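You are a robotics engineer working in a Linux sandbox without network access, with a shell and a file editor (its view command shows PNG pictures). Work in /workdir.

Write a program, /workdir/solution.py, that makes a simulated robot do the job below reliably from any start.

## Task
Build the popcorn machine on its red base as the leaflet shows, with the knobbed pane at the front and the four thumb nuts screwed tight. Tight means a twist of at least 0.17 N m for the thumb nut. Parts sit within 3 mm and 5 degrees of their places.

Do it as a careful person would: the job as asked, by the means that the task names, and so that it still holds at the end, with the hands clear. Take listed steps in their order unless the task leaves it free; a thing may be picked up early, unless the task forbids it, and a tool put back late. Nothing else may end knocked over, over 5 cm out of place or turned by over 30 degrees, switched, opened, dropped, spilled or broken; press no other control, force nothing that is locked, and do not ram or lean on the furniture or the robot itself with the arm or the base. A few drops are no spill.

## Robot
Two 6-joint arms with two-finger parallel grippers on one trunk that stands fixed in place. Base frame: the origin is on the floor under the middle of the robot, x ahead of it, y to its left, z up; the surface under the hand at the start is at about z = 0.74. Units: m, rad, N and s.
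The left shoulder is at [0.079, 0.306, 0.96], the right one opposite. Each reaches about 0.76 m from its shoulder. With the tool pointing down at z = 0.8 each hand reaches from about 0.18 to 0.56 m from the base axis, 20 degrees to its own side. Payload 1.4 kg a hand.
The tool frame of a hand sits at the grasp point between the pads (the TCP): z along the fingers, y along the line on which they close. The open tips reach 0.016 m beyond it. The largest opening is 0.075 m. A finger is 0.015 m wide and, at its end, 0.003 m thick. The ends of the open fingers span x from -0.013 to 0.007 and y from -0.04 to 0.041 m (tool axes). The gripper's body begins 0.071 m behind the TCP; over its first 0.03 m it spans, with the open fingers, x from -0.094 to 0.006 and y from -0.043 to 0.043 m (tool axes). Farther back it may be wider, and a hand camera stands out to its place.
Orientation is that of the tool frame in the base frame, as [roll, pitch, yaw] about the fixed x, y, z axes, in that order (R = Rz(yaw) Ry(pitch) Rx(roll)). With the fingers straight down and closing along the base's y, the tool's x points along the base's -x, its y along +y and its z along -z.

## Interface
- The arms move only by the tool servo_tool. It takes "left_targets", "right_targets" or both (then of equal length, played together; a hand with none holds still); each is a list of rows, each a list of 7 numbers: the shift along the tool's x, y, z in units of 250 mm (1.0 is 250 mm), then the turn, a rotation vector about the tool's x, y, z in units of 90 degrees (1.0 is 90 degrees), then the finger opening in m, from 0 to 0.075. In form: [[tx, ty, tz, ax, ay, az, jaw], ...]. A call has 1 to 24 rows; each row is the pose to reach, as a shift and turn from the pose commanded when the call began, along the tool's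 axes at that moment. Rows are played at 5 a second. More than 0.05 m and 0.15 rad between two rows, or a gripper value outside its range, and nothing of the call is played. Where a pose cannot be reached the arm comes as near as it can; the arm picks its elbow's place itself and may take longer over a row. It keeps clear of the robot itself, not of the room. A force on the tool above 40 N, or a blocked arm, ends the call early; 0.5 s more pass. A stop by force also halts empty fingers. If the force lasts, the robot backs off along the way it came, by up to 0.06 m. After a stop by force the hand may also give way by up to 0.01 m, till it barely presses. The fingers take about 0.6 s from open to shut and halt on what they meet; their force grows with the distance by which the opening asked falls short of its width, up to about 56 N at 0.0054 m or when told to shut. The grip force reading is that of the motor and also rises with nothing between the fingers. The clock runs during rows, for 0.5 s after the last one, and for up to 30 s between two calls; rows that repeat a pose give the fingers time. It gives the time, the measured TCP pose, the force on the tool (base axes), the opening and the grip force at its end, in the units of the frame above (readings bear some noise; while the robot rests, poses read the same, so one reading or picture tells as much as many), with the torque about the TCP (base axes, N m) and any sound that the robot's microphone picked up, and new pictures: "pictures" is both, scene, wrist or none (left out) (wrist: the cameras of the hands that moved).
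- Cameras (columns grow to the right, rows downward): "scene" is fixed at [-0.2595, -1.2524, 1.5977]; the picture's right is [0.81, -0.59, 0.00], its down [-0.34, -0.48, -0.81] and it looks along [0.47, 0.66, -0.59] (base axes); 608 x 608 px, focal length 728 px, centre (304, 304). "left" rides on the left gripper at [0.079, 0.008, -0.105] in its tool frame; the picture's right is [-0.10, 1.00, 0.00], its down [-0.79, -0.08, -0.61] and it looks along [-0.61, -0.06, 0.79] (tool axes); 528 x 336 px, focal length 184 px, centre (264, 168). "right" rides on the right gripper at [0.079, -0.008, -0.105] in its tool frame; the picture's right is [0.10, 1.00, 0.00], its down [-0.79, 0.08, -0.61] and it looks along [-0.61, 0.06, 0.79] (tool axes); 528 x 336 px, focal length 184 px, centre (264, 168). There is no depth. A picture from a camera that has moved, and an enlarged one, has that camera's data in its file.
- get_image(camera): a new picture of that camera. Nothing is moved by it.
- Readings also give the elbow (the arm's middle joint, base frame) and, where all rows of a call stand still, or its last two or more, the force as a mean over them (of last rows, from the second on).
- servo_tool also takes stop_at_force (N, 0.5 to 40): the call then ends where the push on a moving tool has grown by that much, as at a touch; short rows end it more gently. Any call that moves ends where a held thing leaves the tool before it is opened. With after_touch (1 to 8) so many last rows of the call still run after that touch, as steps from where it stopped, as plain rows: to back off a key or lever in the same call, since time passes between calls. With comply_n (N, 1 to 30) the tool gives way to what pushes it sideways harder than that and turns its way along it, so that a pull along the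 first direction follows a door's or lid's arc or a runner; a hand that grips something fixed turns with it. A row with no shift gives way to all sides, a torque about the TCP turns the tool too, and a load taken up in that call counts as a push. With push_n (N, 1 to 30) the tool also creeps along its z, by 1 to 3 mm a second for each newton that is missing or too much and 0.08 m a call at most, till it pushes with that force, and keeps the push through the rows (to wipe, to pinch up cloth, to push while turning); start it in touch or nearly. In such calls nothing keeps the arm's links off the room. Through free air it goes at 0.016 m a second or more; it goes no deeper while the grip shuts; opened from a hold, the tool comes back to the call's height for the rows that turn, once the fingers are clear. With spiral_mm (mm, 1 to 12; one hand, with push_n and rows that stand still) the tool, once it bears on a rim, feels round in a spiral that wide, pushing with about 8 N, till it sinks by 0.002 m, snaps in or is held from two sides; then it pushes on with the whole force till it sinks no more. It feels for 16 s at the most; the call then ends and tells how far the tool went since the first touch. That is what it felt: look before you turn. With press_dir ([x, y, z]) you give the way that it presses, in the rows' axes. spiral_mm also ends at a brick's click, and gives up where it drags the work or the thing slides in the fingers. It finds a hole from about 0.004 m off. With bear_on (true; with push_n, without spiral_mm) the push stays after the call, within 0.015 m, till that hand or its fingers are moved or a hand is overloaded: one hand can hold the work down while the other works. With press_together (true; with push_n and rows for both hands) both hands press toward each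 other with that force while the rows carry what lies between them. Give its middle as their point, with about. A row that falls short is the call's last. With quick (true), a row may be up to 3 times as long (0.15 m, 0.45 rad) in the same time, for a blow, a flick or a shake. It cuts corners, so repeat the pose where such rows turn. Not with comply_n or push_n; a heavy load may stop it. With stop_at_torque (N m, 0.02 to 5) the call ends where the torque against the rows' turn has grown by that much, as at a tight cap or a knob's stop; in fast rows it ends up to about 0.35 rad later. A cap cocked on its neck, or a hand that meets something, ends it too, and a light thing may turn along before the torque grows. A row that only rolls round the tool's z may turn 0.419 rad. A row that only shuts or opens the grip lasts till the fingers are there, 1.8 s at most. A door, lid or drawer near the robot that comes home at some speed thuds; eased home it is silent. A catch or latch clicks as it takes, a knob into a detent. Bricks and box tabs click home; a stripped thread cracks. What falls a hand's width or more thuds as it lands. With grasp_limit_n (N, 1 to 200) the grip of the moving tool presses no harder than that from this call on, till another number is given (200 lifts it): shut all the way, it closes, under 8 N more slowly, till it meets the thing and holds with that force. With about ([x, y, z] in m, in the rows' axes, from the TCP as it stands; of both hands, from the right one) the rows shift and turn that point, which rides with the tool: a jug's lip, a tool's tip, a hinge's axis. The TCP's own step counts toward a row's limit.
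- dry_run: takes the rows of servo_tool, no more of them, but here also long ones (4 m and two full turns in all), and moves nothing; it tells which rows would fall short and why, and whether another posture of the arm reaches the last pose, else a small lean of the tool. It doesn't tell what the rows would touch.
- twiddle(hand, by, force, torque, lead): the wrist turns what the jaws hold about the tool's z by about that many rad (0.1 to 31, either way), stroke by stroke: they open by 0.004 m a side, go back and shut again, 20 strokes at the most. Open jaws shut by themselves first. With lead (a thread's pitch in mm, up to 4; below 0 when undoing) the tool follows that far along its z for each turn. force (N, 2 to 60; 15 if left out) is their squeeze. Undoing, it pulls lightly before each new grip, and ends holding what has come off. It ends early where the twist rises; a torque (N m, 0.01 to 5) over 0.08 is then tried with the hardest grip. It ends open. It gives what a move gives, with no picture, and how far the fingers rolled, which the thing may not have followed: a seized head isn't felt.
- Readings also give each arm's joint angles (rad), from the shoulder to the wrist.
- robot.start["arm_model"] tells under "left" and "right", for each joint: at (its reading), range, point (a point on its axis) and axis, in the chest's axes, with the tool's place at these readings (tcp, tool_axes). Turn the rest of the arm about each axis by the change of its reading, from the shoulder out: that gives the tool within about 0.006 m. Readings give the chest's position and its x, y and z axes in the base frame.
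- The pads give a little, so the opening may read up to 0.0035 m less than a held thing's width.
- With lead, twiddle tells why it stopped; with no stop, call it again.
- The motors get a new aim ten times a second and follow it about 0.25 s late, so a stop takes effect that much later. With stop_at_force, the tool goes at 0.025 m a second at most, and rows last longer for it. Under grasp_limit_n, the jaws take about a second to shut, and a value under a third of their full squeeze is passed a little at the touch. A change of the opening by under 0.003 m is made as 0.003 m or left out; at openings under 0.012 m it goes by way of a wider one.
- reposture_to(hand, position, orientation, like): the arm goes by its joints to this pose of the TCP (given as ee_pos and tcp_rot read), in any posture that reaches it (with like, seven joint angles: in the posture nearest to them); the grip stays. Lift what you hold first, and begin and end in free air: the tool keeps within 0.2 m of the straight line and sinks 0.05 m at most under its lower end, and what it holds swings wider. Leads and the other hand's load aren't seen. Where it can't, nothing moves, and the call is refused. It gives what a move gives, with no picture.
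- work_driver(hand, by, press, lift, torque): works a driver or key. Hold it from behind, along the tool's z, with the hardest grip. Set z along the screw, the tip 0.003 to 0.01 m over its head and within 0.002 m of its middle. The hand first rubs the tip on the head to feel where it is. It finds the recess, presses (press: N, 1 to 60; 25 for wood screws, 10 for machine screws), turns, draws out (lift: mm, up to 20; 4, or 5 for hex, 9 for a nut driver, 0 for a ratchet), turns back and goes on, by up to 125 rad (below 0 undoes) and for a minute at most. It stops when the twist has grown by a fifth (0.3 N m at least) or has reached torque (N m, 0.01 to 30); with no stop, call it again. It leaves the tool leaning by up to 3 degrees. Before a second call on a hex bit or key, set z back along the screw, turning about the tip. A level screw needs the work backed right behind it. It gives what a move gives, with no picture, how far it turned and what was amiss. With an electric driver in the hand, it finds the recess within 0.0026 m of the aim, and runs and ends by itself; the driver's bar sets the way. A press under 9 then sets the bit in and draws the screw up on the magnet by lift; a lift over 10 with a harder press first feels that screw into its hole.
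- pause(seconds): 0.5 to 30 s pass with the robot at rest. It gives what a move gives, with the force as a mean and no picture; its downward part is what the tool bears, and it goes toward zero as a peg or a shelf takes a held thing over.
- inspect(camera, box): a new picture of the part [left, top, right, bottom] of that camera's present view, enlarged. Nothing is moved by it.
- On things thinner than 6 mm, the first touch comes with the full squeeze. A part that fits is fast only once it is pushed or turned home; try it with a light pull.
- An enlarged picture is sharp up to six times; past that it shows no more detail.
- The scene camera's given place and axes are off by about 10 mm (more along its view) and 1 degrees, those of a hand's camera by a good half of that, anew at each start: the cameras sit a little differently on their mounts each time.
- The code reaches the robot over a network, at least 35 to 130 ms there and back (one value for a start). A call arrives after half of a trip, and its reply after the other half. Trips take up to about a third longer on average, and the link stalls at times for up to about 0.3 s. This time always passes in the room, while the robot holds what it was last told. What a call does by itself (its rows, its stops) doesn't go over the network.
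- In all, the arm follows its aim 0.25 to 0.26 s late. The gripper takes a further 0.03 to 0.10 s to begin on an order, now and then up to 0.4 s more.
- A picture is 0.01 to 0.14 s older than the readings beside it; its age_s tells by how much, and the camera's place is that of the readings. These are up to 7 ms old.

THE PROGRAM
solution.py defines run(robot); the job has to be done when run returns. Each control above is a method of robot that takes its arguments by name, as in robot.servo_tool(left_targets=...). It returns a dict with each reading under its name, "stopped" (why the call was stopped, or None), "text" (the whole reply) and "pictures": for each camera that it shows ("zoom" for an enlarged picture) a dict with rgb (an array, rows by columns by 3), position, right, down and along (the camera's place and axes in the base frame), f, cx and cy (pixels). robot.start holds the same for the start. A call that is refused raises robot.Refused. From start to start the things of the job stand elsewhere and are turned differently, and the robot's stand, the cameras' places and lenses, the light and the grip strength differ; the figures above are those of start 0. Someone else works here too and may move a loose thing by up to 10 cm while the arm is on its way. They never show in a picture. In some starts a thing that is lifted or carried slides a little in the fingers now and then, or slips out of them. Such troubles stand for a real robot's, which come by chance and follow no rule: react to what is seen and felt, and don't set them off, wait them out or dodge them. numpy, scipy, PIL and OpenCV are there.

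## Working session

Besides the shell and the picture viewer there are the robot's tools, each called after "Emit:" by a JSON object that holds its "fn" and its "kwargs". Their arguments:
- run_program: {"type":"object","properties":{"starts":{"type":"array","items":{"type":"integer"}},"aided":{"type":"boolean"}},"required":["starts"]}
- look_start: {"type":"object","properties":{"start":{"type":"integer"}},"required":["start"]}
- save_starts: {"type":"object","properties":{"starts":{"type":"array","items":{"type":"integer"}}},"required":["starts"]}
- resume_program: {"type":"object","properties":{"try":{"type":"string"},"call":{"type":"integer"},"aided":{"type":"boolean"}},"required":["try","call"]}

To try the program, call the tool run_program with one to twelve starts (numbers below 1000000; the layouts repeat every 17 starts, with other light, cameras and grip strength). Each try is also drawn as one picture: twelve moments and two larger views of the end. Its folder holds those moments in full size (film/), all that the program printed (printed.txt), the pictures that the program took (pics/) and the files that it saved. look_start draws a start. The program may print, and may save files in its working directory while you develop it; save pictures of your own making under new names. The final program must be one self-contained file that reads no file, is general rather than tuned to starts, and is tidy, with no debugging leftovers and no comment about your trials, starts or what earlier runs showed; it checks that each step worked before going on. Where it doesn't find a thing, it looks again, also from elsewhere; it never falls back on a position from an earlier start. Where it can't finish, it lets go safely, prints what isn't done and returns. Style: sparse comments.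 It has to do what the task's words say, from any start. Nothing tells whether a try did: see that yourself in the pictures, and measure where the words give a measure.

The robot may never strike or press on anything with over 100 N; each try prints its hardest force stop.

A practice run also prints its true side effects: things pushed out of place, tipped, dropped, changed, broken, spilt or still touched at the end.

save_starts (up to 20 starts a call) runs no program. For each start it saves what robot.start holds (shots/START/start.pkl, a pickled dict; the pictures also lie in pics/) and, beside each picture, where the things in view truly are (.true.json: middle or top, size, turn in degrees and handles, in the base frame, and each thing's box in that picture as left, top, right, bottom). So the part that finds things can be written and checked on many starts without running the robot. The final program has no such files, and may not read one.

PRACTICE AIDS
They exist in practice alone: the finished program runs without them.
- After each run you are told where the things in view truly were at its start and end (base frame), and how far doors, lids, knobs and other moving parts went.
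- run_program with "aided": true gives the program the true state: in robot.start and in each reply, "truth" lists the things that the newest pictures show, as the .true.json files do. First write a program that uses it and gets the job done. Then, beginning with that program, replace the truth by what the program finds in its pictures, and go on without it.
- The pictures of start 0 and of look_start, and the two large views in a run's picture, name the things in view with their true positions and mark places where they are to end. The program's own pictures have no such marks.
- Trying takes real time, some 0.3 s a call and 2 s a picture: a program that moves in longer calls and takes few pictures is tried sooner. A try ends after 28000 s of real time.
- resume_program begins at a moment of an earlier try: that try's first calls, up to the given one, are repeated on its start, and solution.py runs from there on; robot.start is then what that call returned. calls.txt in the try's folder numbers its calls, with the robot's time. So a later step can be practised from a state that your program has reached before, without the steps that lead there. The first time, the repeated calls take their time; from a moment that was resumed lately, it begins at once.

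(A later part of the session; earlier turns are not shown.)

```bash
cd /workdir && cat src/74_handling.py
```

```text
# ---------------------------------------------------------------- looking, picking up and putting down

STEADY = spread_of(3, 4)
NUDGED = spread_of((6, 6, 2), (6, 6, 80))
PERCHED = spread_of((6, 6, 5), (90, 90, 80))
GRIPPED = spread_of((4, 0.8, 4), (12, 80, 12))
LIFT, BACK = 0.04, 0.055


def up(height):
    return pose(np.asarray(height)[..., None] * Z)


def spun(angle):
    return upright((0, 0, 0), angle)


def turned(T, period):
    """All poses that are as good as T for a shape with this symmetry."""
    return T @ spun(np.arange(0, 2 * PI - 1e-6, period or PI / 12))


def around(point, size):
    return point + grid(*[(-size, size)] * 3).T


def in_hand(thing):
    """Where a held thing is expected, centred and square between the pads, and how far it may be from there."""
    hand, pinch = thing.carrier.pose(), thing.local @ thing.grip
    T = hand @ pose(-pinch[1, 3] * Y) @ about(pinch[:3, 3], np.cross(pinch[:3, 1], Y)) @ thing.local
    carry = lever(T[:3, 3] - hand[:3, 3]) @ np.kron(np.eye(2), hand[:3, :3])
    return T, carry @ GRIPPED @ carry.T + spread_of(0, (0, 0, 150 * (thing.name == 'stirrer')))


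def slips(thing):
    """Poses to which a held thing may have slid or swung between the pads."""
    hand = thing.carrier.pose()
    return [up(-drop) @ about(hand[:3, 3], swing * hand[:3, 1]) @ in_hand(thing)[0]
            for swing in (0, 0.2, -0.2, 0.45, -0.45) for drop in (0.008, 0.016, 0.024, 0.034) if drop < thing.shape.hull[:, 2].max() / 2]


def edge_on(thing, eyes):
    """How much too flat an angle these eyes have on a plate, to make it out."""
    ways = unit(apply(inv(thing.pose()), eyes) - thing.shape.hull.mean(0))
    return (0.55 - abs(ways[..., 1])).clip(0) * bool(thing.kind and thing.kind.passable)


def cheapest(costs, count):
    return np.unravel_index(np.argsort(costs, None)[:min(count, np.isfinite(costs).sum())], costs.shape)


def taking(T, grips):
    at = T @ grips
    return np.stack([at @ up(-BACK), at @ up(-BACK / 2), at, up(LIFT) @ at], -3)


def giving(T, grips, depth):
    at = T @ grips
    return np.stack([up(depth + 0.02) @ at, up(depth / 2) @ at, at, at @ up(-0.035)], -3)


class Handling(Scene):
    """Looks at single parts, picks them up and lets them go."""

    def match(self, views, prior, spread, others=(), least=0.38):
        """The best fit near the prior, or else near other poses; None if the pictures do not show the thing."""
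        best, bar = None, -1
        starts = [prior, prior, *nudge(prior, self.random.multivariate_normal(np.zeros(6), spread, 3)), *others]
        for k, T in enumerate(starts):
            found = fit(views, T, spread, 50) if k else fit(views, T, spread / 4, 20)
            worth = merit(found, prior if k < 5 else T, spread) - 0.04 * (k > 0) - 0.04 * (k >= 5)
            if worth > bar and found[1] > least and colour_match(views[0], found[0]) > 0.1:
                best, bar = found, worth
            if k and best and best[1] > 0.62:
                break
        seen(views, (best or found)[0], prior, best[1] if best else 0)
        return best

    def blind(self, arm, thing):
        return edge_on(thing, (arm.pose() @ arm.mount)[:3, 3]) > 0.33

    def touching(self, thing):
        """The things on or against which a low, loose part may have fallen."""
        if thing.carrier or thing.name not in (*SQUAT, 'nut', 'cup'):
            return []
        return [other for other in self.things if other is not thing and other.distance(thing.points()[::6]).min() < 0.008]

    def leans(self, thing):
        return self.doubt > 0 and not thing.lies() and bool(self.touching(thing))

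    def perches(self, thing):
        """Poses, near its present one, in which a part rests level or aslant on the things that it touches."""
        T, hull = thing.pose(), thing.shape.hull
        heading, tilt = np.c_[[0, 0], grid(degrees(0, 315, 45), (0.2, 0.35))]
        poses = about(apply(T, thing.kind.level * Z), turn(2, heading) @ X * tilt[:, None]) @ upright(T[:3, 3], yaw_of(T))
        poses = up(self.table - apply(poses, hull)[..., 2].min(1))[:, None] @ up(np.arange(0, 0.05, 0.002)) @ poses[:, None]
        free = np.min([other.distance(apply(poses, hull)).min(-1) for other in self.touching(thing)], 0) > -0.002
        return poses[np.arange(len(poses)), free.argmax(1)]

    def look(self, arm, thing, spread=NUDGED):
        """Move the thing's estimate to where the arm's camera shows it; False if it does not."""
        if self.blind(arm, thing):
            return False
        pictures, prior, others = [arm.close_up(thing.points(0.015))], thing.pose(), ()
        least = 0.3 if thing.carrier is None and (thing.kind.passable or thing.lies()) else 0.38
        if isinstance(thing.carrier, Arm):
            prior, spread = in_hand(thing)
            spread, others = spread + (arm is not thing.carrier) * 2 * STEADY, slips(thing)
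        elif self.leans(thing):
            spread, others, least = spread + PERCHED, self.perches(thing), 0.34
        found = self.match(self.views(thing.shape, pictures, thing), prior, spread, others, least)
        if found:
            thing.put(found[0], thing.carrier)
        return bool(found)

    def view(self, arm, thing, points, distance=0.24, across=0 * Z, ahead=()):
        """Take the camera to where it looks down on points of a thing, across a given line and out of the other arm's way."""
        draw, target, screens = self.random.uniform, points.mean(0), self.screens(arm, thing)
        pitch, far = draw(-0.4, 1.0, 3000), draw(0.95, 2.0, 3000) ** 2
        T = viewpoints(arm, target, far * distance, bearing(arm, target) + draw(-1.2, 1.2, 3000), pitch, draw(-0.8, 0.8, 3000))
        q, eyes = arm.joints(T)[0], (T @ arm.mount)[:, :3, 3]
        costs = 0.5 * (self.effort(arm, T[:, None]) + pitch) + 0.2 * norm(q - arm.q, axis=1) + 1.5 * far
        costs += 2 * (unit(eyes - target) @ across) ** 2 + 6 * edge_on(thing, eyes + thing.points().mean(0) - target)
        (ranked,), best = cheapest(costs, 3000), []
        while len(ranked) and len(best) < 60:
            some, ranked = ranked[:100], ranked[100:]
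            balls = arm.balls(q[some], arm.jaw)
            room = np.min([self.apart(arm, *balls, theirs) for theirs in (self.other(arm).q, *ahead)], 0)
            best += list(some[(self.clearance(arm, q[some], arm.jaw) > 0.035) & (room > 0.055)])
        if not best:
            raise Trouble('no view for the %s arm' % arm.name)
        hidden = np.array([1 - unhidden(points, eye, screens).mean() for eye in eyes[best]])
        k = np.argmin(costs[best] + 3 * hidden + draw(0, self.doubt, len(best)))
        log('view', arm.name, *(round(float(v[k]), 2) for v in (far[best] * distance, pitch[best], hidden, edge_on(thing, eyes[best]))))
        self.travel(arm, q[best[k]])

    def effort(self, arm, tools):
        """How awkward each run of tool poses is; infinite if out of reach."""
        q, room = arm.joints(tools)
        room = room.min(-1)
        return np.where(room > 0.03, 0.05 / room.clip(0.01) + 0.08 * (q[..., 4:] ** 2).sum(-1).mean(-1), np.inf)

    def crowding(self, arm, tools, jaw, skip=(), extra=()):
        """A cost for each run of tool poses that passes close to things; infinite if the hand would touch."""
        q, least = arm.joints(tools)[0], np.zeros(0)
        if len(q):
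            least = self.clearance(arm, q.reshape(-1, 6), jaw, skip, partner=False, extra=extra).reshape(q.shape[:-1]).min(-1)
        return np.where(least > 0.0002, 0.002 / (least.clip(0) + 0.003), np.inf)

    def grasp(self, arm, thing, grip):
        """Close the hand on a thing, with the tool at this pose in the thing's frame."""
        kind = thing.kind
        arm.jaw = kind.opening
        near = inv(grip) @ up(0.018) @ grip if thing is self.base else up(-0.018)
        stages = (up(-BACK), NUDGED), (near, STEADY + NUDGED / 16)
        if kind.passable:
            self.view(arm, thing, thing.points()[::6], 0.2)
            if not self.look(arm, thing, NUDGED + spread_of(0, 15)):
                raise Lost(thing)
        self.travel(arm, arm.joints(thing.pose() @ grip @ up(-BACK))[0])
        for standoff, spread in stages:
            arm.reach(thing.pose() @ grip @ standoff, 0.004)
            if kind.passable:
                continue
            before = thing.pose()
            if not self.look(arm, thing, spread):
                arm.line(before @ grip @ up(-BACK))
                raise Lost(thing)
            if norm(diff(thing.pose() @ grip, before @ grip)[:3]) > 0.003:
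                arm.reach(thing.pose() @ grip @ standoff, 0.004)
        arm.reach(thing.pose() @ grip, 0.0025, 0.006)
        arm.grip(0, 6, grasp_limit_n=kind.squeeze)
        log('gap', thing.name, round(arm.gap * 1000, 1))
        if not kind.least < arm.gap < kind.width + 0.004:
            arm.grip(kind.opening)
            arm.line(arm.pose() @ up(-BACK))
            raise Lost(thing)
        thing.put(thing.pose(), arm)
        thing.grip, arm.held = grip, thing
        thing.put(in_hand(thing)[0], arm)

    def check_hold(self, arm):
        """See how the thing lies in the hand; True if it has shifted there."""
        thing, before = arm.held, arm.held.pose()
        self.look(arm, thing)
        return norm(diff(thing.pose(), before)[:3]) > 0.005

    def pick(self, arm, thing, grip, lift=LIFT):
        """Grasp a thing and lift it; where it sticks fast, it is let go again."""
        self.rest(self.other(arm))
        if arm.held is thing:
            return
        carrier = thing.carrier
        self.grasp(arm, thing, grip)
        thing.home = thing.pose()
        for _ in range(3):
            try:
                arm.reach(up(lift) @ thing.home @ inv(thing.local), 0.005)
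            except Trouble:
                if not arm.held or (thing.pose() - thing.home)[2, 3] > 0.025:
                    raise
                arm.line(thing.home @ inv(thing.local), 0.004)
                self.let_go(arm, carrier)
                raise Lost(thing)
            if not self.check_hold(arm):
                break

    def let_go(self, arm, carrier=None, slack=0.01, back=0.035):
        thing = arm.held
        if thing.carrier is arm:
            thing.put(thing.pose(), carrier)
        arm.held, arm.sag = None, 0 * arm.sag
        arm.send([arm.q] * 4, arm.gap + slack)
        arm.line(arm.pose() @ up(-back))

    def set_down(self, arm, T):
        thing = arm.held
        self.travel(arm, arm.joints(up(LIFT) @ T @ inv(thing.local))[0])
        self.check_hold(arm)
        arm.reach(up(0.01) @ T @ inv(thing.local), 0.003)
        arm.line(up(-0.002) @ T @ inv(thing.local), 0.004, force=-1.5 * Z, at=thing.local[:3, 3])
        self.let_go(arm, slack=0.02, back=BACK)
        thing.put(pose((thing.pose() - T)[:3, 3] * (1, 1, 0)) @ T)
```

```bash
cd /workdir && cat src/76_moving.py
```

```text
# ---------------------------------------------------------------- bringing things within reach

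TRAIL = 0.19
TUMBLERS = {'heater': 13, 'stirrer': 26, 'nut': 9, 'cup': 37}  # parts that can be righted, and how high they are pinched for it


def ball_gap(first, second):
    return (cdist(first[0], second[0]) - first[1][:, None] - second[1]).min()


@functools.cache
def hand_gaps(kind):
    """Least distance between the hands, for each pair of a left and a right grip on the same thing."""
    left, right = hand_balls(kind.opening, 1), hand_balls(kind.opening, -1)
    theirs = apply(kind.grips, right[:, :3]).reshape(-1, 3)
    return np.array([((cdist(mine, theirs) - left[:, 3:]).min(0).reshape(-1, len(right)) - right[:, 3]).min(1)
                     for mine in apply(kind.grips, left[:, :3])])


class Moving(Handling):
    """Chooses grips, passes parts from hand to hand and draws heavy things nearer."""

    drags = 0

    def brushed(self):
        """Loose things that the fingers may push aside to get at a fallen part, once gentler ways have failed."""
        return [nut for nut in self.named('nut') if not nut.fitted and self.doubt > 0.3]

    def take_costs(self, arm, thing, wanted=0.0):
        """For each grip, the cost of taking the thing from where it is."""
        kind = thing.kind
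        if isinstance(thing.carrier, Arm):
            apart = norm(diff(kind.grips, inv(thing.local)) * (1, 1, 1, 0.1, 0.1, 0.1), axis=1)
            return np.where((apart == apart.min()) & (arm is thing.carrier), 0, np.inf)
        runs = taking(thing.pose(), kind.grips)
        costs = self.effort(arm, runs) + kind.costs + self.random.uniform(0, self.doubt, len(runs))
        usable = np.isfinite(costs + wanted)
        costs[usable] += self.crowding(arm, runs[usable, :3], kind.opening, [thing] * (thing is self.base) + self.brushed() * int(thing.lies()))
        return costs

    def give_costs(self, thing, goals, depth, wanted=0.0):
        """For each grip, the cost of fitting the thing with the right hand, and the best of the goals."""
        kind = thing.kind
        runs = giving(self.base.pose() @ goals[:, None], kind.grips, depth)
        rough = self.effort(self.right, runs) + kind.costs
        costs = np.full(rough.shape, np.inf)
        best = cheapest(rough + wanted, 600)
        for k in set(best[0]):
            mine = best[1][best[0] == k]
            ghost, jaw = Thing(thing.name, thing.shape, goals[k], self.base), kind.width + 0.01
            costs[k, mine] = rough[k, mine] + np.maximum(self.crowding(self.right, runs[k, mine, :2], jaw, [thing]),
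                                                         self.crowding(self.right, runs[k, mine, 2:], jaw, [thing], [ghost]))
        return costs.min(0), goals[costs.argmin(0)]

    def fetch(self, thing, goals, depth, dislike=0.0):
        """Get the thing into the right hand, held so that it can be fitted; gives the goal to use."""
        kind, right = thing.kind, self.right
        if thing.lies() and thing.name in TUMBLERS:
            self.turn_over(thing)
            raise Lost(thing)
        for relays in range(3):
            take = self.take_costs(right, thing)
            give, goal = self.give_costs(thing, goals, depth, take + dislike)
            give = give + dislike
            cost, grips, meetings = (take + give).min(), [(take + give).argmin()], []
            log('direct', thing.name, cost.round(2))
            if cost > 1.6 + relays + self.doubt + 9 * (thing.carrier is self.base):
                ideal, ideal_goal = self.give_costs(thing, goals, depth, dislike)
                ideal = ideal + dislike
                plan = self.plan_passes(thing, take, ideal) if kind.passable else self.plan_relay(thing, ideal)
                if not plan and thing.lies() and kind.falls:
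                    plan = self.plan_relay(thing, np.where((kind.costs > 1) & (kind.grips[:, 2, 2] < -0.45), 0, np.inf), rest=kind.falls[0])
                if plan and plan[0] < cost + 0.6:
                    if not kind.passable:
                        self.relay(thing, *plan[1:])
                        continue
                    (cost, grips, meetings), goal = plan, ideal_goal
            if not np.isfinite(cost):
                break
            lift = depth + 0.02 if thing.carrier is self.base else LIFT
            self.pick(self.left if len(meetings) == 1 else right, thing, kind.grips[grips[0]], lift)
            for grip, meeting in zip(grips[1:], meetings):
                self.hand_over(thing, meeting, kind.grips[grip])
            return goal[grips[-1]]
        raise Trouble('the %s could not be brought within reach' % thing.name)

    def plan_passes(self, thing, take_right, give):
        """Cost, grips and meeting poses for getting a thing to the right hand by way of the left."""
        kind, arms = thing.kind, (self.left, self.right)
        x, y, z, yaw, roll = grid((0.33, 0.42), (-0.02, 0.07), (0.23, 0.3), degrees(0, 340, 20), (-PI / 2, 0, PI / 2))
        meetings = pose(np.c_[x, y, self.table + z], turn(2, yaw) @ turn(0, roll)) @ up(-kind.level / 2)
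        points = apply(meetings, thing.shape.hull)
        meetings = meetings[np.min([other.distance(points).min(1) for other in self.things if other is not thing], 0) > 0.035]
        left, right = (np.float32(self.effort(arm, taking(meetings[:, None], kind.grips)[..., (0, 2), :, :])) for arm in arms)
        gaps, take_left, checked = hand_gaps(kind), self.take_costs(self.left, thing), {}
        pairs = np.array([(column[:, None] + right).min(0) for column in left.T]) + kind.costs[:, None]
        pairs = 0.5 * pairs + np.where(gaps > 0.01, (0.006 + 0.02 * self.doubt) / gaps.clip(0.001), np.inf)

        def meet(i, j):
            for m in cheapest(left[:, i] + right[:, j], 25)[0]:
                angles = [arm.joints(run[:3])[0] for arm, run in zip(arms, taking(meetings[m], kind.grips[[i, j]]))]
                balls = [[arm.balls(q, kind.opening) for q in run] for arm, run in zip(arms, angles)]
                if (min(ball_gap(balls[0][a], balls[1][b]) for a, b in ((2, 2), (2, 1), (1, 2), (2, 0), (0, 2))) > 0.01
                        and min(self.clearance(arm, q, kind.opening, [thing], partner=False).min() for arm, q in zip(arms, angles)) > 0.025):
                    return meetings[m]
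            pairs[i, j] = np.inf

        for _ in range(60):
            second_hand = (pairs + take_right).min(1) + 0.5
            total = np.minimum(take_left, second_hand)[:, None] + pairs + give
            i, j = np.unravel_index(total.argmin(), total.shape)
            if not np.isfinite(total[i, j]):
                break
            steps = [(i, (pairs[i] + take_right).argmin())] * int(second_hand[i] < take_left[i]) + [(i, j)]
            checked.update({pair: meet(*pair) for pair in steps if pair not in checked})
            if all(checked[pair] is not None for pair in steps):
                log('pass', total[i, j].round(2), [(round(gaps[p] * 1000), checked[p][:3, 3] * 1000, kind.grips[p[0]][:3, 3] * 1000, kind.grips[p[0]][:3, 2], kind.grips[p[1]][:3, 3] * 1000, kind.grips[p[1]][:3, 2]) for p in steps])
                return total[i, j], [pair[1] for pair in steps[:-1]] + [i, j], [checked[pair] for pair in steps]
        return None

    def hand_over(self, thing, meeting, grip):
        giver = thing.carrier
        taker = self.other(giver)
        self.travel(giver, giver.joints(meeting @ inv(thing.local))[0])
        giver.reach(meeting @ inv(thing.local), 0.005)
        self.grasp(taker, thing, grip)
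        self.let_go(giver)
        self.rest(giver)

    def free_places(self, thing, radius, keep_off=()):
        """Places on the table, near the right arm, with room for a thing; and the room to spare."""
        draw = self.random.uniform
        points = np.c_[draw(self.table_edge + radius + 0.01, 0.62, 6000), draw(-0.7, 0.15, 6000), [self.table + 0.01] * 6000]
        room = np.min([other.distance(points) for other in (*self.things, *keep_off) if other is not thing], 0) - radius
        (free,) = cheapest(np.where(room > 0.014, draw(size=6000), np.inf), 1500)
        return points[free] - 0.01 * Z, room[free]

    def turn_over(self, thing):
        """Pinch a toppled part across its axis, tip it toward upright as far as the hand can, and let it settle."""
        kind, T, draw, plans = thing.kind, thing.pose(), self.random, []
        pinch = apply(T, (9 if T[2, 2] < -0.9 else TUMBLERS[thing.name]) * MM * Z)
        takes = tool(pinch, *grid(degrees(0, 355, 5), np.radians((-28, -20, -10, 0, 10, 20, 35, 40, 44)))) @ up(-0.0115)
        grips = inv(thing.local)[None] if isinstance(thing.carrier, Arm) else inv(T) @ takes[abs(takes[:, :3, 1] @ T[:3, 2]) < 0.1 + 0.2 * self.doubt]
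        places, room = self.free_places(thing, 0.02)
        for arm in [thing.carrier] if isinstance(thing.carrier, Arm) else (self.right, self.left):
            runs = taking(T, grips)
            take = np.zeros(1) if arm.held is thing else self.effort(arm, runs)
            usable = np.isfinite(take) & (arm.held is not thing)
            take[usable] += 0.1 * self.crowding(arm, runs[usable, :3], kind.opening, self.brushed())
            k = draw.choice(np.argsort(take)[:max(np.isfinite(take).sum(), 1)], 20000)
            at = draw.integers(len(places), size=len(k))
            ends = tool(places[at], draw.uniform(-PI, PI, len(k)), draw.choice((-0.66, -0.6, -0.4, 0.6, 0.76, 0.82), len(k)))
            ends = ends @ inv(grips[k])
            ends = up(self.table + 0.004 - apply(ends, thing.shape.hull)[..., 2].min(1)) @ ends
            costs = take[k] + 9 * np.arccos(ends[:, 2, 2]).clip(0.45) + 0.07 / room[at] + self.effort(arm, taking(ends, grips[k])[:, ::2])
            plans += [(costs[j] + 0.1 * self.crowding(arm, taking(ends[j], grips[k[j]])[None], kind.opening, [thing])[0], arm, grips[k[j]], ends[j])
                      for j in cheapest(costs, 150)[0]]
        cost, *plan = min(plans, key=lambda plan: plan[0], default=[np.inf])
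        if cost == np.inf:
            raise Lost(thing)
        log('turn over', plan[0].name, round(cost, 2), *np.degrees(np.arccos([T[2, 2], plan[2][2, 2], -(T @ plan[1])[2, 2], -(plan[2] @ plan[1])[2, 2]])).round(), plan[2][:3, 3] * 1000)
        self.relay(thing, *plan)
        thing.dropped = True

    def plan_relay(self, thing, give, keep_off=(), rest=np.eye(4)):
        """Cost, arm, grip and free place for setting a thing down where the right hand can take it well."""
        kind, draw, plans = thing.kind, self.random.uniform, []
        places, room = self.free_places(thing, norm(apply(rest, thing.shape.hull)[:, :2], axis=1).max(), keep_off)
        spots = upright(places, draw(-PI, PI, len(places))) @ rest
        (seconds,) = cheapest(give + draw(0, 0.15, len(give)), 24)
        onward = (self.effort(self.right, taking(spots[:, None], kind.grips[seconds])[..., 2:, :, :]) + give[seconds]).min(1, initial=np.inf)
        spots, rough = spots[np.isfinite(onward)], (onward + 0.01 / room.clip(0, 0.05))[np.isfinite(onward)]
        for arm in (self.right, self.left):
            take = self.take_costs(arm, thing)
            (firsts,) = cheapest(take + draw(0, 0.15, len(take)), 16)
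            runs = taking(spots[:, None], kind.grips[firsts])
            costs = self.effort(arm, runs[..., ::2, :, :]) + take[firsts] + rough[:, None]
            for s, k in zip(*cheapest(costs, 60)):
                plans.append((costs[s, k] + self.crowding(arm, runs[s, k:k + 1], kind.opening, [thing])[0], arm, kind.grips[firsts[k]], spots[s]))
        for cost, arm, grip, spot in sorted(plans, key=lambda plan: plan[0])[:30]:
            runs, ghost = taking(spot, kind.grips[seconds]), Thing(thing.name, thing.shape, spot)
            if np.isfinite(cost + (self.effort(self.right, runs) + self.crowding(self.right, runs[:, :3], kind.opening, [thing], [ghost, *keep_off])).min()):
                log('relay', thing.name, arm.name, cost.round(2), spot[:3, 3] * 1000, grip[:3, 3] * 1000, grip[:3, 2])
                return cost, arm, grip, spot
        return None

    def relay(self, thing, arm, grip, spot):
        self.pick(arm, thing, grip)
        self.set_down(arm, spot)

    def keep_in_reach(self, thing, goal, depth):
        """Move a part early if the frame, once it stands, would bar the way to it."""
        kind, frame = thing.kind, Thing('frame', Shape().block(184, 154, 0, 150), np.eye(4), self.base)
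        runs = taking(thing.pose(), kind.grips)
        if min((self.effort(arm, runs) + self.crowding(arm, runs, kind.opening, [thing], [frame])).min() for arm in (self.left, self.right)) > 0.5:
            ways = [*self.lane()[::2], *(pane.pose()[:2, 3] for pane in self.things if pane.kind and pane.kind.passable)]
            ways = [Thing('way', Shape().drum(160, 0, 160, 11), pose((*at, self.table))) for at in ways]
            plan = self.plan_relay(thing, self.give_costs(thing, turned(goal, thing.shape.period), depth)[0], [frame, *ways])
            if plan:
                self.relay(thing, *plan[1:])

    def misplacement(self, T):
        """How far a pose of the base is from those at which the right arm can do all the work; under 1 will do."""
        offset = T[..., :2, 3] - shoulder(-1)[:2]
        askew = abs(wrap(yaw_of(T) - np.arctan2(offset[..., 1], offset[..., 0])))
        lane = norm(T[..., None, :2, 3] - self.lane(), axis=-1).min(-1, initial=1)
        return np.max([abs(abs(askew - PI / 2) - PI / 4) / 0.2, 0.75 * (askew < PI / 2), abs(norm(offset, axis=-1) - 0.345) / 0.05,
                       (self.table_edge + 0.115 - T[..., 0, 3]) / 0.045, (0.21 - lane) / 0.04], 0)

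    def lane(self):
        """Places that the right arm has to pass to take panes that the left cannot reach."""
        points = np.zeros((0, 2))
        for thing in self.things:
            if thing.kind and thing.kind.passable and thing.carrier is None:
                runs = taking(thing.pose(), thing.kind.grips)
                if self.effort(self.left, runs).min() > 1:
                    wrist = apply(runs[self.effort(self.right, runs).argmin(), 0], -TIP)
                    points = np.r_[points, np.linspace(shoulder(-1), wrist, 20)[:, :2]]
        return points

    def plan_drag(self, count=4000, steps=24):
        """A grip on the base, and the poses through which it trails behind the hand."""
        base, arm, draw = self.base, self.right, self.random.uniform
        riders = [thing for thing in self.things if thing is base or thing.carrier is base]
        take = self.take_costs(arm, base)
        if not np.isfinite(take).any():
            raise Trouble('the base is out of reach')
        chosen = self.random.choice(cheapest(take, 12)[0], count)
        grips = base.kind.grips[chosen]
        hitch = grips[:, :3, 3] * (1, 1, 0)
        length, swing = draw(0.03, 0.45, count), np.linspace(draw(-1.7, 1.7, count), draw(-1.7, 1.7, count), steps).T
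        yaw = yaw_of(base.pose()) + np.c_[0 * length, np.cumsum(np.sin(swing), 1) * length[:, None] / steps / TRAIL]
        way = yaw[:, :-1] + np.arctan2(hitch[:, 1], hitch[:, 0])[:, None] + swing
        walked = np.cumsum(np.dstack([np.cos(way), np.sin(way), 0 * way]), 1) * length[:, None, None] / steps
        hand = apply(base.pose(), hitch)[:, None] + np.concatenate([0 * walked[:, :1], walked], 1)
        paths = upright(hand, yaw) @ pose(-hitch)[:, None]
        costs = 1.5 * self.misplacement(paths[:, -1]).clip(0.25) + length + 0.2 * (swing ** 2).mean(1) + 0.5 * take[chosen]
        (best,) = cheapest(costs, 150)
        paths, grips, costs = paths[best], grips[best], costs[best]
        costs += 0.5 * self.effort(arm, paths[:, ::3] @ grips[:, None]) + 20 * (self.table_edge + 0.07 - paths[..., 0, 3].min(1)).clip(0)
        loose = [thing for thing in self.things if thing.name in ('nut', 'cup', 'stirrer', 'lid') and thing not in riders]
        gaps = {thing: self.footprint_gap(paths, thing) for thing in self.things if thing not in riders}
        for thing, gap in gaps.items():
            touch = min(0.004, self.footprint_gap(paths[:1, :1], thing)[0] - 0.001)
            costs += 0.25 * (gap < 0.025) if thing in loose else (0.025 - gap).clip(0) * 30 + 3 * (gap < touch)
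        (best,) = cheapest(costs, 25)
        runs = paths[best, ::4] @ grips[best, None]
        lead = pose(0.05 * unit((runs[:, -1] - runs[:, -2])[:, :3, 3])) @ runs[:, -1]
        costs = costs[best] + 0.5 * self.crowding(arm, runs, 0.008, riders + loose)
        costs += np.minimum(self.crowding(arm, lead[:, None], 0.008, self.things), 0.6)
        if not np.isfinite(costs).any():
            raise Trouble('no way was found to draw the base nearer')
        k = best[costs.argmin()]
        log('drag plan', costs.min().round(2), paths[k, -1][:3, 3] * 1000, self.misplacement(paths[k, -1]), [(t.name, (g[k] * 1000).round()) for t, g in gaps.items() if g[k] < 0.03])
        return grips[k], paths[k], [thing for thing in loose if gaps[thing][k] < 0.025]

    def footprint_gap(self, paths, thing):
        """For each path of the base, how near it comes to the thing, seen from above."""
        points = np.unique((thing.points()[::6, :2] / 0.004).round(), axis=0) * 0.004
        local = abs(apply(inv(paths[:, ::2]), np.c_[points, 0 * points[:, 0]])[..., :2]) - (0.098, 0.089)
        return (norm(local.clip(0), axis=-1) + local.max(-1).clip(None, 0)).min((1, 2))

    def drag(self, grip, path):
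        """Pinch the wall of a socket, take part of the weight and draw the base along."""
        arm, base, at = self.right, self.base, 0.012 * Z
        self.grasp(arm, base, grip)
        tools = up(0.002) @ path @ inv(path[0]) @ arm.pose()
        along = np.r_[0, np.cumsum(norm(np.diff(tools[:, :3, 3], axis=0), axis=1))]
        pull, done = np.zeros(3), 0
        for stroke in range(int(along[-1] / 0.015) + 8):
            done += norm(tools[done:done + 12, :2, 3] - arm.pose()[:2, 3], axis=1).argmin()
            twist = diff(arm.pose(), tools[done])[5]
            log('drag', done, pull, (diff(arm.pose(), tools[done]) * 1000), arm.gap)
            if along[-1] - along[done] < 0.004 or abs(twist) > 0.2 or arm.gap < 0.004:
                break
            pull = arm.force(at) * (1, 1, 0)
            pull = pull * min(1, 17 / (norm(pull) + 1e-6)) + Z * min(4 + 3 * stroke, 9)
            ahead = np.searchsorted(along, along[done] + 0.022).clip(0, len(along) - 1)
            if not arm.steer(between(tools[done], tools[ahead], 5), pull, at):
                break
        arm.steer([arm.pose()] * 4, pull * np.linspace(0.75, 0, 4)[:, None], at)
        T = base.pose()
        self.let_go(arm)
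        base.put(upright((*T[:2, 3], path[0, 2, 3]), yaw_of(T)))

    def bring_base(self):
        while self.misplacement(self.base.pose()) > 1 + 0.04 * self.drags:
            if self.drags > 15:
                raise Trouble('the base could not be drawn nearer')
            self.drags += 1
            grip, path, in_the_way = self.plan_drag()
            for thing in in_the_way:
                plan = self.plan_relay(thing, thing.kind.costs, [Thing('way', Shape().block(230, 210, -50, 0), T) for T in path[::4]])
                if plan:
                    self.relay(thing, *plan[1:])
            self.drag(grip, path)
            self.view(self.right, self.base, self.base.points(), 0.26)
            if not self.look(self.right, self.base, 4 * NUDGED):
                raise Lost(self.base)
            log('base', self.base.pose()[:3, 3] * 1000, self.misplacement(self.base.pose()), diff(self.base.pose(), path[-1]) * 1000)
```

```bash
cd /workdir && cat src/62_search.py src/50_world.py
```

```text
# ---------------------------------------------------------------- finding things on the table

CELL = 0.0025
AREA = np.array([(0.16, -0.84), (0.86, 0.54)])
LYING = spread_of((10, 10, 1.5), (6, 6, 150))
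TUMBLED = spread_of((10, 10, 2), (80, 80, 200))
ROUGH = spread_of((20, 20, 15), (40, 40, 150))
SQUAT = ('pan', 'heater', 'pot', 'stirrer', 'lid', 'roof')


def table_grey(pictures, table):
    points = grid(np.arange(0.3, 0.7, 0.01), np.arange(-0.6, 0.4, 0.01), [table]).T
    colours = np.concatenate([p.sample(p.project(points)[None])[0][p.shows(points, hand_screen(p))] for p in pictures])
    return np.median(colours[np.ptp(colours, axis=1) < 0.35 * colours.max(1)], 0)


class Survey:
    """Pictures of the table, seen as maps of edges and colours at any height."""

    def __init__(self, world, pictures):
        self.world, self.pictures, self.maps = world, pictures, {}
        for picture in pictures:
            picture.place()
        self.cells = np.stack(np.meshgrid(*(np.arange(*span, CELL) for span in AREA.T), indexing='ij'), -1)

    def map(self, level):
        if level not in self.maps:
            points = np.dstack([self.cells, np.full(self.cells.shape[:2], self.world.table + level)])
            total, weights = np.zeros((*points.shape[:2], 2 + len(COLOURS))), 1e-6
            for picture in self.pictures:
                coarse = points[::4, ::4]
                seen = picture.shows(coarse.reshape(-1, 3), hand_screen(picture)).reshape(coarse.shape[:2])
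                seen = cv2.resize(cv2.erode(np.uint8(seen), np.ones((2, 2))), points.shape[1::-1], interpolation=cv2.INTER_NEAREST)
                pixels = picture.project(points)
                weight = np.float32(seen / norm(points - picture.T[:3, 3], axis=-1) ** 4)[..., None]
                total = total + weight * np.dstack([edge_field(picture.sample(pixels), 1), colour_scores(picture, pixels)])
                weights = weights + weight
            self.maps[level] = np.float32(total / weights)
        return self.maps[level]

    def propose(self, shape, level, count):
        """Upright poses at which the shape's edges and colours at that level fit the map best."""
        lines = shape.lines[(abs(shape.lines[..., 2] - level) < 0.0035).all(1)]
        lengths = norm(lines[:, 1] - lines[:, 0], axis=1)
        index = np.repeat(np.arange(len(lines)), 1 + (lengths / CELL).astype(int))
        share = (np.arange(len(index)) - np.searchsorted(index, index) + 0.5) / np.bincount(index)[index]
        points = lines[index, 0] + share[:, None] * (lines[index, 1] - lines[index, 0])
        spots = shape.spots[abs(shape.spots[:, 2] - level) < 0.022]
        radius = norm(np.r_[points, spots[:, :3]][:, :2], axis=1).max()
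        half, layers = int(radius / CELL) + 2, self.map(level)
        best, best_yaw = np.full(layers.shape[:2], -1.0), np.zeros(layers.shape[:2])
        for yaw in np.arange(0, shape.period + 1e-6, min(0.2, 0.009 / radius)):
            R, kernel = turn(2, yaw), np.zeros((2 * half + 1, 2 * half + 1, layers.shape[2]), np.float32)
            along = unit(lines[index, 1] - lines[index, 0]) @ R.T
            i, j = (np.round((points @ R.T)[:, :2] / CELL).astype(int) + half).T
            np.add.at(kernel[..., :2], (i, j), doubled(along * (1, -1, 0)) * 2 / len(points))
            i, j = (np.round((spots[:, :3] @ R.T)[:, :2] / CELL).astype(int) + half).T
            np.add.at(kernel, (i, j, 2 + spots[:, 3].astype(int)), 1 / len(spots))
            response = sum(cv2.filter2D(layers[..., k], -1, kernel[..., k], borderType=cv2.BORDER_CONSTANT)
                           for k in range(layers.shape[2]) if kernel[..., k].any())
            best_yaw[response > best] = yaw
            best = np.maximum(best, response)
        return [upright((*self.cells[i, j], self.world.table), best_yaw[i, j]) for j, i in peaks_of(best, count, 9)]

    def judge(self, shape, T, thing=None, spread=LYING, count=3):
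        """The pose fitted in the pictures that show the place best, and how well it looks there."""
        points, ranked = apply(T, shape.hull[::max(1, len(shape.hull) // 40)]), []
        for picture in self.pictures:
            if picture.shows(points).mean() > 0.4:
                screens = hand_screen(picture) + self.world.screens(picture.arm, thing)
                ranked.append((picture.shows(points, screens).mean() ** 2 / norm(picture.T[:3, 3] - T[:3, 3]), picture, screens))
        results = []
        for worth, picture, screens in sorted(ranked, key=lambda item: -item[0])[:count]:
            view = (shape, picture, screens)
            fitted, score = fit([view], T, spread, 50 if spread is ROUGH else 12)[:2]
            results.append((score * colour_match(view, fitted), worth, fitted))
        if not results:
            return 0.0, T
        score = np.average([r[0] for r in results], weights=[r[1] + 1e-6 for r in results])
        return score, max(results, key=lambda r: r[0] * r[1])[2]

    def vacant(self, T, height, others):
        """Whether none of the others stands at this place or fills it at this height."""
        return all(other.distance(apply(T, [height * Z]))[0] > 0.004 and norm((other.pose() - T)[:2, 3]) > 0.012 * bool(other.kind) for other in others)

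    def find(self, kind, spread=LYING, thing=None, fall=None, hints=(), avoid=()):
        """The likeliest place where a thing of this kind stands, or lies after a fall, as (score, pose)."""
        found, rest = [], pose(kind.floor * Z) if fall is None else fall
        outline = Shape(2 * PI if abs(rest[2, 2]) < 0.9 else kind.shape.period).add(kind.shape, rest)
        long = fall is not None and kind.level > 0.1
        turns = 1 if outline.period < 2 * PI else 2 if long or fall is None else 6
        others = [other for other in (*self.world.things, *avoid) if other is not thing]
        # A part that was dropped may have come to rest on a low one.
        lifts = (0, 0.004, 0.008) if thing and thing.name in SQUAT and fall is None else (0,)
        level = kind.level if fall is None else min(outline.hull[:, 2].max() - 0.003, 2 * kind.level)
        for T in [*hints, *self.propose(outline, level, 30)]:
            lift = next((lift for lift in lifts if self.vacant(T, 0.008 + 0.02 * long + lift, others)), None)
            if len(found) < 5 * turns and lift is not None:
                found += [self.judge(kind.shape, T @ upright(lift * Z, 2 * PI * k / turns) @ rest, thing, spread) for k in range(turns)]
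        return max(found, key=lambda r: r[0], default=(0.0, np.eye(4)))

    def locate(self, thing, avoid=()):
        """Where and how a thing most likely is, as (score, pose)."""
        found = [self.find(thing.kind, TUMBLED if thing.name in SQUAT else LYING, thing, avoid=avoid)]
        hints = upright((*found[0][1][:2, 3], self.world.table), np.array([0, PI / 6])) if thing.kind.level < 0.1 else ()
        found += [self.find(thing.kind, TUMBLED, thing, fall, hints, avoid) for fall in thing.kind.falls]
        if thing.lies():
            found.append(self.judge(thing.shape, thing.pose(), thing, TUMBLED))
        log('locate', thing.name, [(round(score, 2), diff(T, thing.pose())[:3] * 1000) for score, T in found])
        # A nut that is upside down shows all the edges of an upright one, and more.
        score, T = max(found, key=lambda r: r[0] * (1.2 if thing.name == 'nut' and r[1][2, 2] < -0.9 else 1))
        if thing.name == 'post' and T[2, 2] < 0.5:
            stud, ends = stud_shape(z=15.4, h=17), (T, T @ about(thing.kind.level / 2 * Z, PI * X))
            T = max(ends, key=lambda end: self.judge(stud, end @ pose(thing.kind.level * Z), thing, spread_of(1.5, 10))[0])
        return score, T
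# ---------------------------------------------------------------- things and free paths

class Thing:
    """A part, whose pose is kept relative to what carries it: the table, a hand or the base."""

    def __init__(self, name, shape, T, carrier=None):
        self.name, self.shape, self.carrier, self.local = name, shape, carrier, T
        self.kind, self.grip, self.goal, self.home = None, None, T, T
        self.fitted = self.dropped = False
        self.turns = 0.0

    def pose(self):
        return self.local if self.carrier is None else self.carrier.pose() @ self.local

    def put(self, T, carrier=None):
        self.carrier, self.local = carrier, T if carrier is None else inv(carrier.pose()) @ T

    def lies(self):
        return (self.home if isinstance(self.carrier, Arm) else self.pose())[2, 2] < 0.6

    def foot(self):
        return self.shape.hull[self.shape.hull[:, 2] < 0.006]

    def points(self, margin=0.0):
        return (apply(self.pose(), self.shape.hull)[:, None] + np.r_[np.eye(3), -np.eye(3)] * margin).reshape(-1, 3)

    def distance(self, points, T=None, within=0.1):
        local = apply(inv(self.pose() if T is None else T), points.reshape(-1, 3))
        hull = self.shape.hull
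        out = norm(np.maximum(np.maximum(hull.min(0) - local, local - hull.max(0)), 0), axis=1)
        near = out < within
        out[near] = np.maximum(self.shape.distance(local[near]), np.where(out[near] > 0, out[near], -1))
        return out.reshape(points.shape[:-1])


BODY = [Thing('crossbar', Shape().block(310, 860, 760, 852), np.eye(4)), Thing('mast', Shape().drum(70, 852, 70, 1600, (-40, 0)), np.eye(4))]
BODY += [Thing('shoulder', Shape().drum(110, 852, 110, 1010, (60, 300 * side)), np.eye(4)) for side in (-1, 1)]


class World:
    """Both arms and all known things; plans free paths among them."""

    def __init__(self, robot):
        self.left, self.right = Arm(robot, 'left'), Arm(robot, 'right')
        self.table, self.things, self.mates, self.doubt = 0.74, [], [], 0.0
        self.random = np.random.default_rng(0)

    def other(self, arm):
        return self.left if arm is self.right else self.right

    def clearance(self, arm, q, jaw, skip=(), load=None, partner=True, extra=()):
        """Least distance from the arm, and from a load (thing, pose in the tool), to everything else."""
        q = np.atleast_2d(q)
        centres, radii = arm.balls(q, jaw)
        own = np.arange(len(radii)) >= len(radii) - len(ARM_BALLS)
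        if load:
            points = apply(arm.pose(q) @ load[1], load[0].shape.hull)
            centres = np.concatenate([centres, points], 1)
            radii, own = np.r_[radii, np.zeros(points.shape[1])], np.r_[own, np.zeros(points.shape[1], bool)]
            skip = (*skip, load[0])
        least = (centres[..., 2] - radii).min(1) - self.table
        for part in BODY:
            least = np.minimum(least, (part.distance(centres[:, ~own]) - (radii + 0.012 * (radii != CAMERA * MM))[~own]).min(1))
        for thing in (*self.things, *extra):
            if thing not in skip:
                least = np.minimum(least, (thing.distance(centres) - radii).min(1))
        return np.minimum(least, self.apart(arm, centres, radii + 0.018 * own, self.other(arm).q) - 0.005) if partner else least

    def apart(self, arm, centres, radii, q):
        """How far sets of spheres are from the other arm at these joint angles."""
        other, least = self.other(arm), np.full(len(centres), 0.15)
        theirs, sizes = other.balls(q, other.gap)
        sizes[-len(ARM_BALLS):] += 0.018
        near = norm(centres[:, ::4, None] - theirs[::4], axis=-1).min((1, 2)) < 0.3
        least[near] = (norm(centres[near, :, None] - theirs, axis=-1) - radii[:, None] - sizes).min((1, 2), initial=1)
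        return least

    def route(self, arm, goal, margin=0.025):
        """Joint waypoints to the goal through free air, by growing a tree from either end."""
        load, jaw, draw = arm.held and (arm.held, arm.held.local), max(arm.gap, arm.jaw), self.random
        ends = np.array([arm.q, goal])
        at_ends = self.clearance(arm, ends, jaw, load=load)

        def span(a, b):
            return norm((a - b) * (0.45, 0.4, 0.35, 0.22, 0.18, 0.13), axis=-1)

        def advance(a, b):
            """The share of the way from a to b that is free."""
            shares = np.linspace(0, 1, 3 + int(span(a, b) / 0.012))
            for stride in (4, 1):
                q = a + shares[::stride, None] * (b - a)
                need = np.minimum(margin, (at_ends - 0.002 + 6 * margin * span(q[:, None], ends)).min(1))
                blocked = np.flatnonzero(self.clearance(arm, q, jaw, load=load) < need)
                shares = shares[:max(blocked[0] * stride - 1, 1)] if len(blocked) else shares
            return shares[-1]

        def grow(tree, target):
            path = min(tree, key=lambda path: span(path[-1], target))
            share = advance(path[-1], target)
            if share == 1 or share * span(path[-1], target) > 0.02:
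                tree.append(path + [path[-1] + share * (target - path[-1])])
            return share == 1

        trees = [[arm.q]], [[goal]]
        if advance(*ends) == 1:
            return [goal]
        for k in range(160):
            mine, scatter = trees[k % 2], min(0.1 + k / 120, 0.6)
            if k % 4 < 2:
                lift, back = ((0, 0.05), (0.06, 0), (0.04, 0.04), (0.12, 0), (0, 0.1), (0.12, 0.05))[k // 4 % 6]
                T = arm.pose(mine[draw.integers(len(mine))][-1])
                target = arm.joints(pose(lift * Z) @ T @ pose(-back * Z))[0]
            else:
                target = arm.q + draw.random() * (goal - arm.q) + scatter * draw.normal((0, -1, 0, -1, 0, 0))
            grow(mine, target.clip(np.maximum(LOW + 0.06, (-9, -9, 0.5, -9, -9, -9)), HIGH - 0.06))
            if grow(trees[1 - k % 2], mine[-1][-1]):
                rest, path = trees[0][-1] + trees[1][-1][-2::-1], []
                while len(rest) > 1:
                    rest = next((rest[j:] for j in range(len(rest) - 1, 1, -1) if advance(rest[0], rest[j]) == 1), rest[1:])
                    path.append(rest[0])
                return path
        if margin > 0.008:
            return self.route(arm, goal, margin / 2)
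        raise Trouble('no free way for the %s arm' % arm.name)

    def travel(self, arm, goal):
        if not arm.glide(self.route(arm, goal), 0.7 if arm.held else 1.0):
            raise Trouble('the %s arm was stopped on its way' % arm.name)

    def screens(self, arm, *things):
        """What may hide these things from the arm's camera, apart from its own hand."""
        out = [(other.shape, other.pose(), 0.001) for other in self.things if other not in things and len(other.shape.lines)]
        return out + [(hand_solids(self.other(arm).gap), self.other(arm).pose(), 0.003)]

    def views(self, shape, pictures, *things):
        return [(shape, picture, hand_screen(picture, 0.0015) + self.screens(picture.arm, *things)) for picture in pictures]
```

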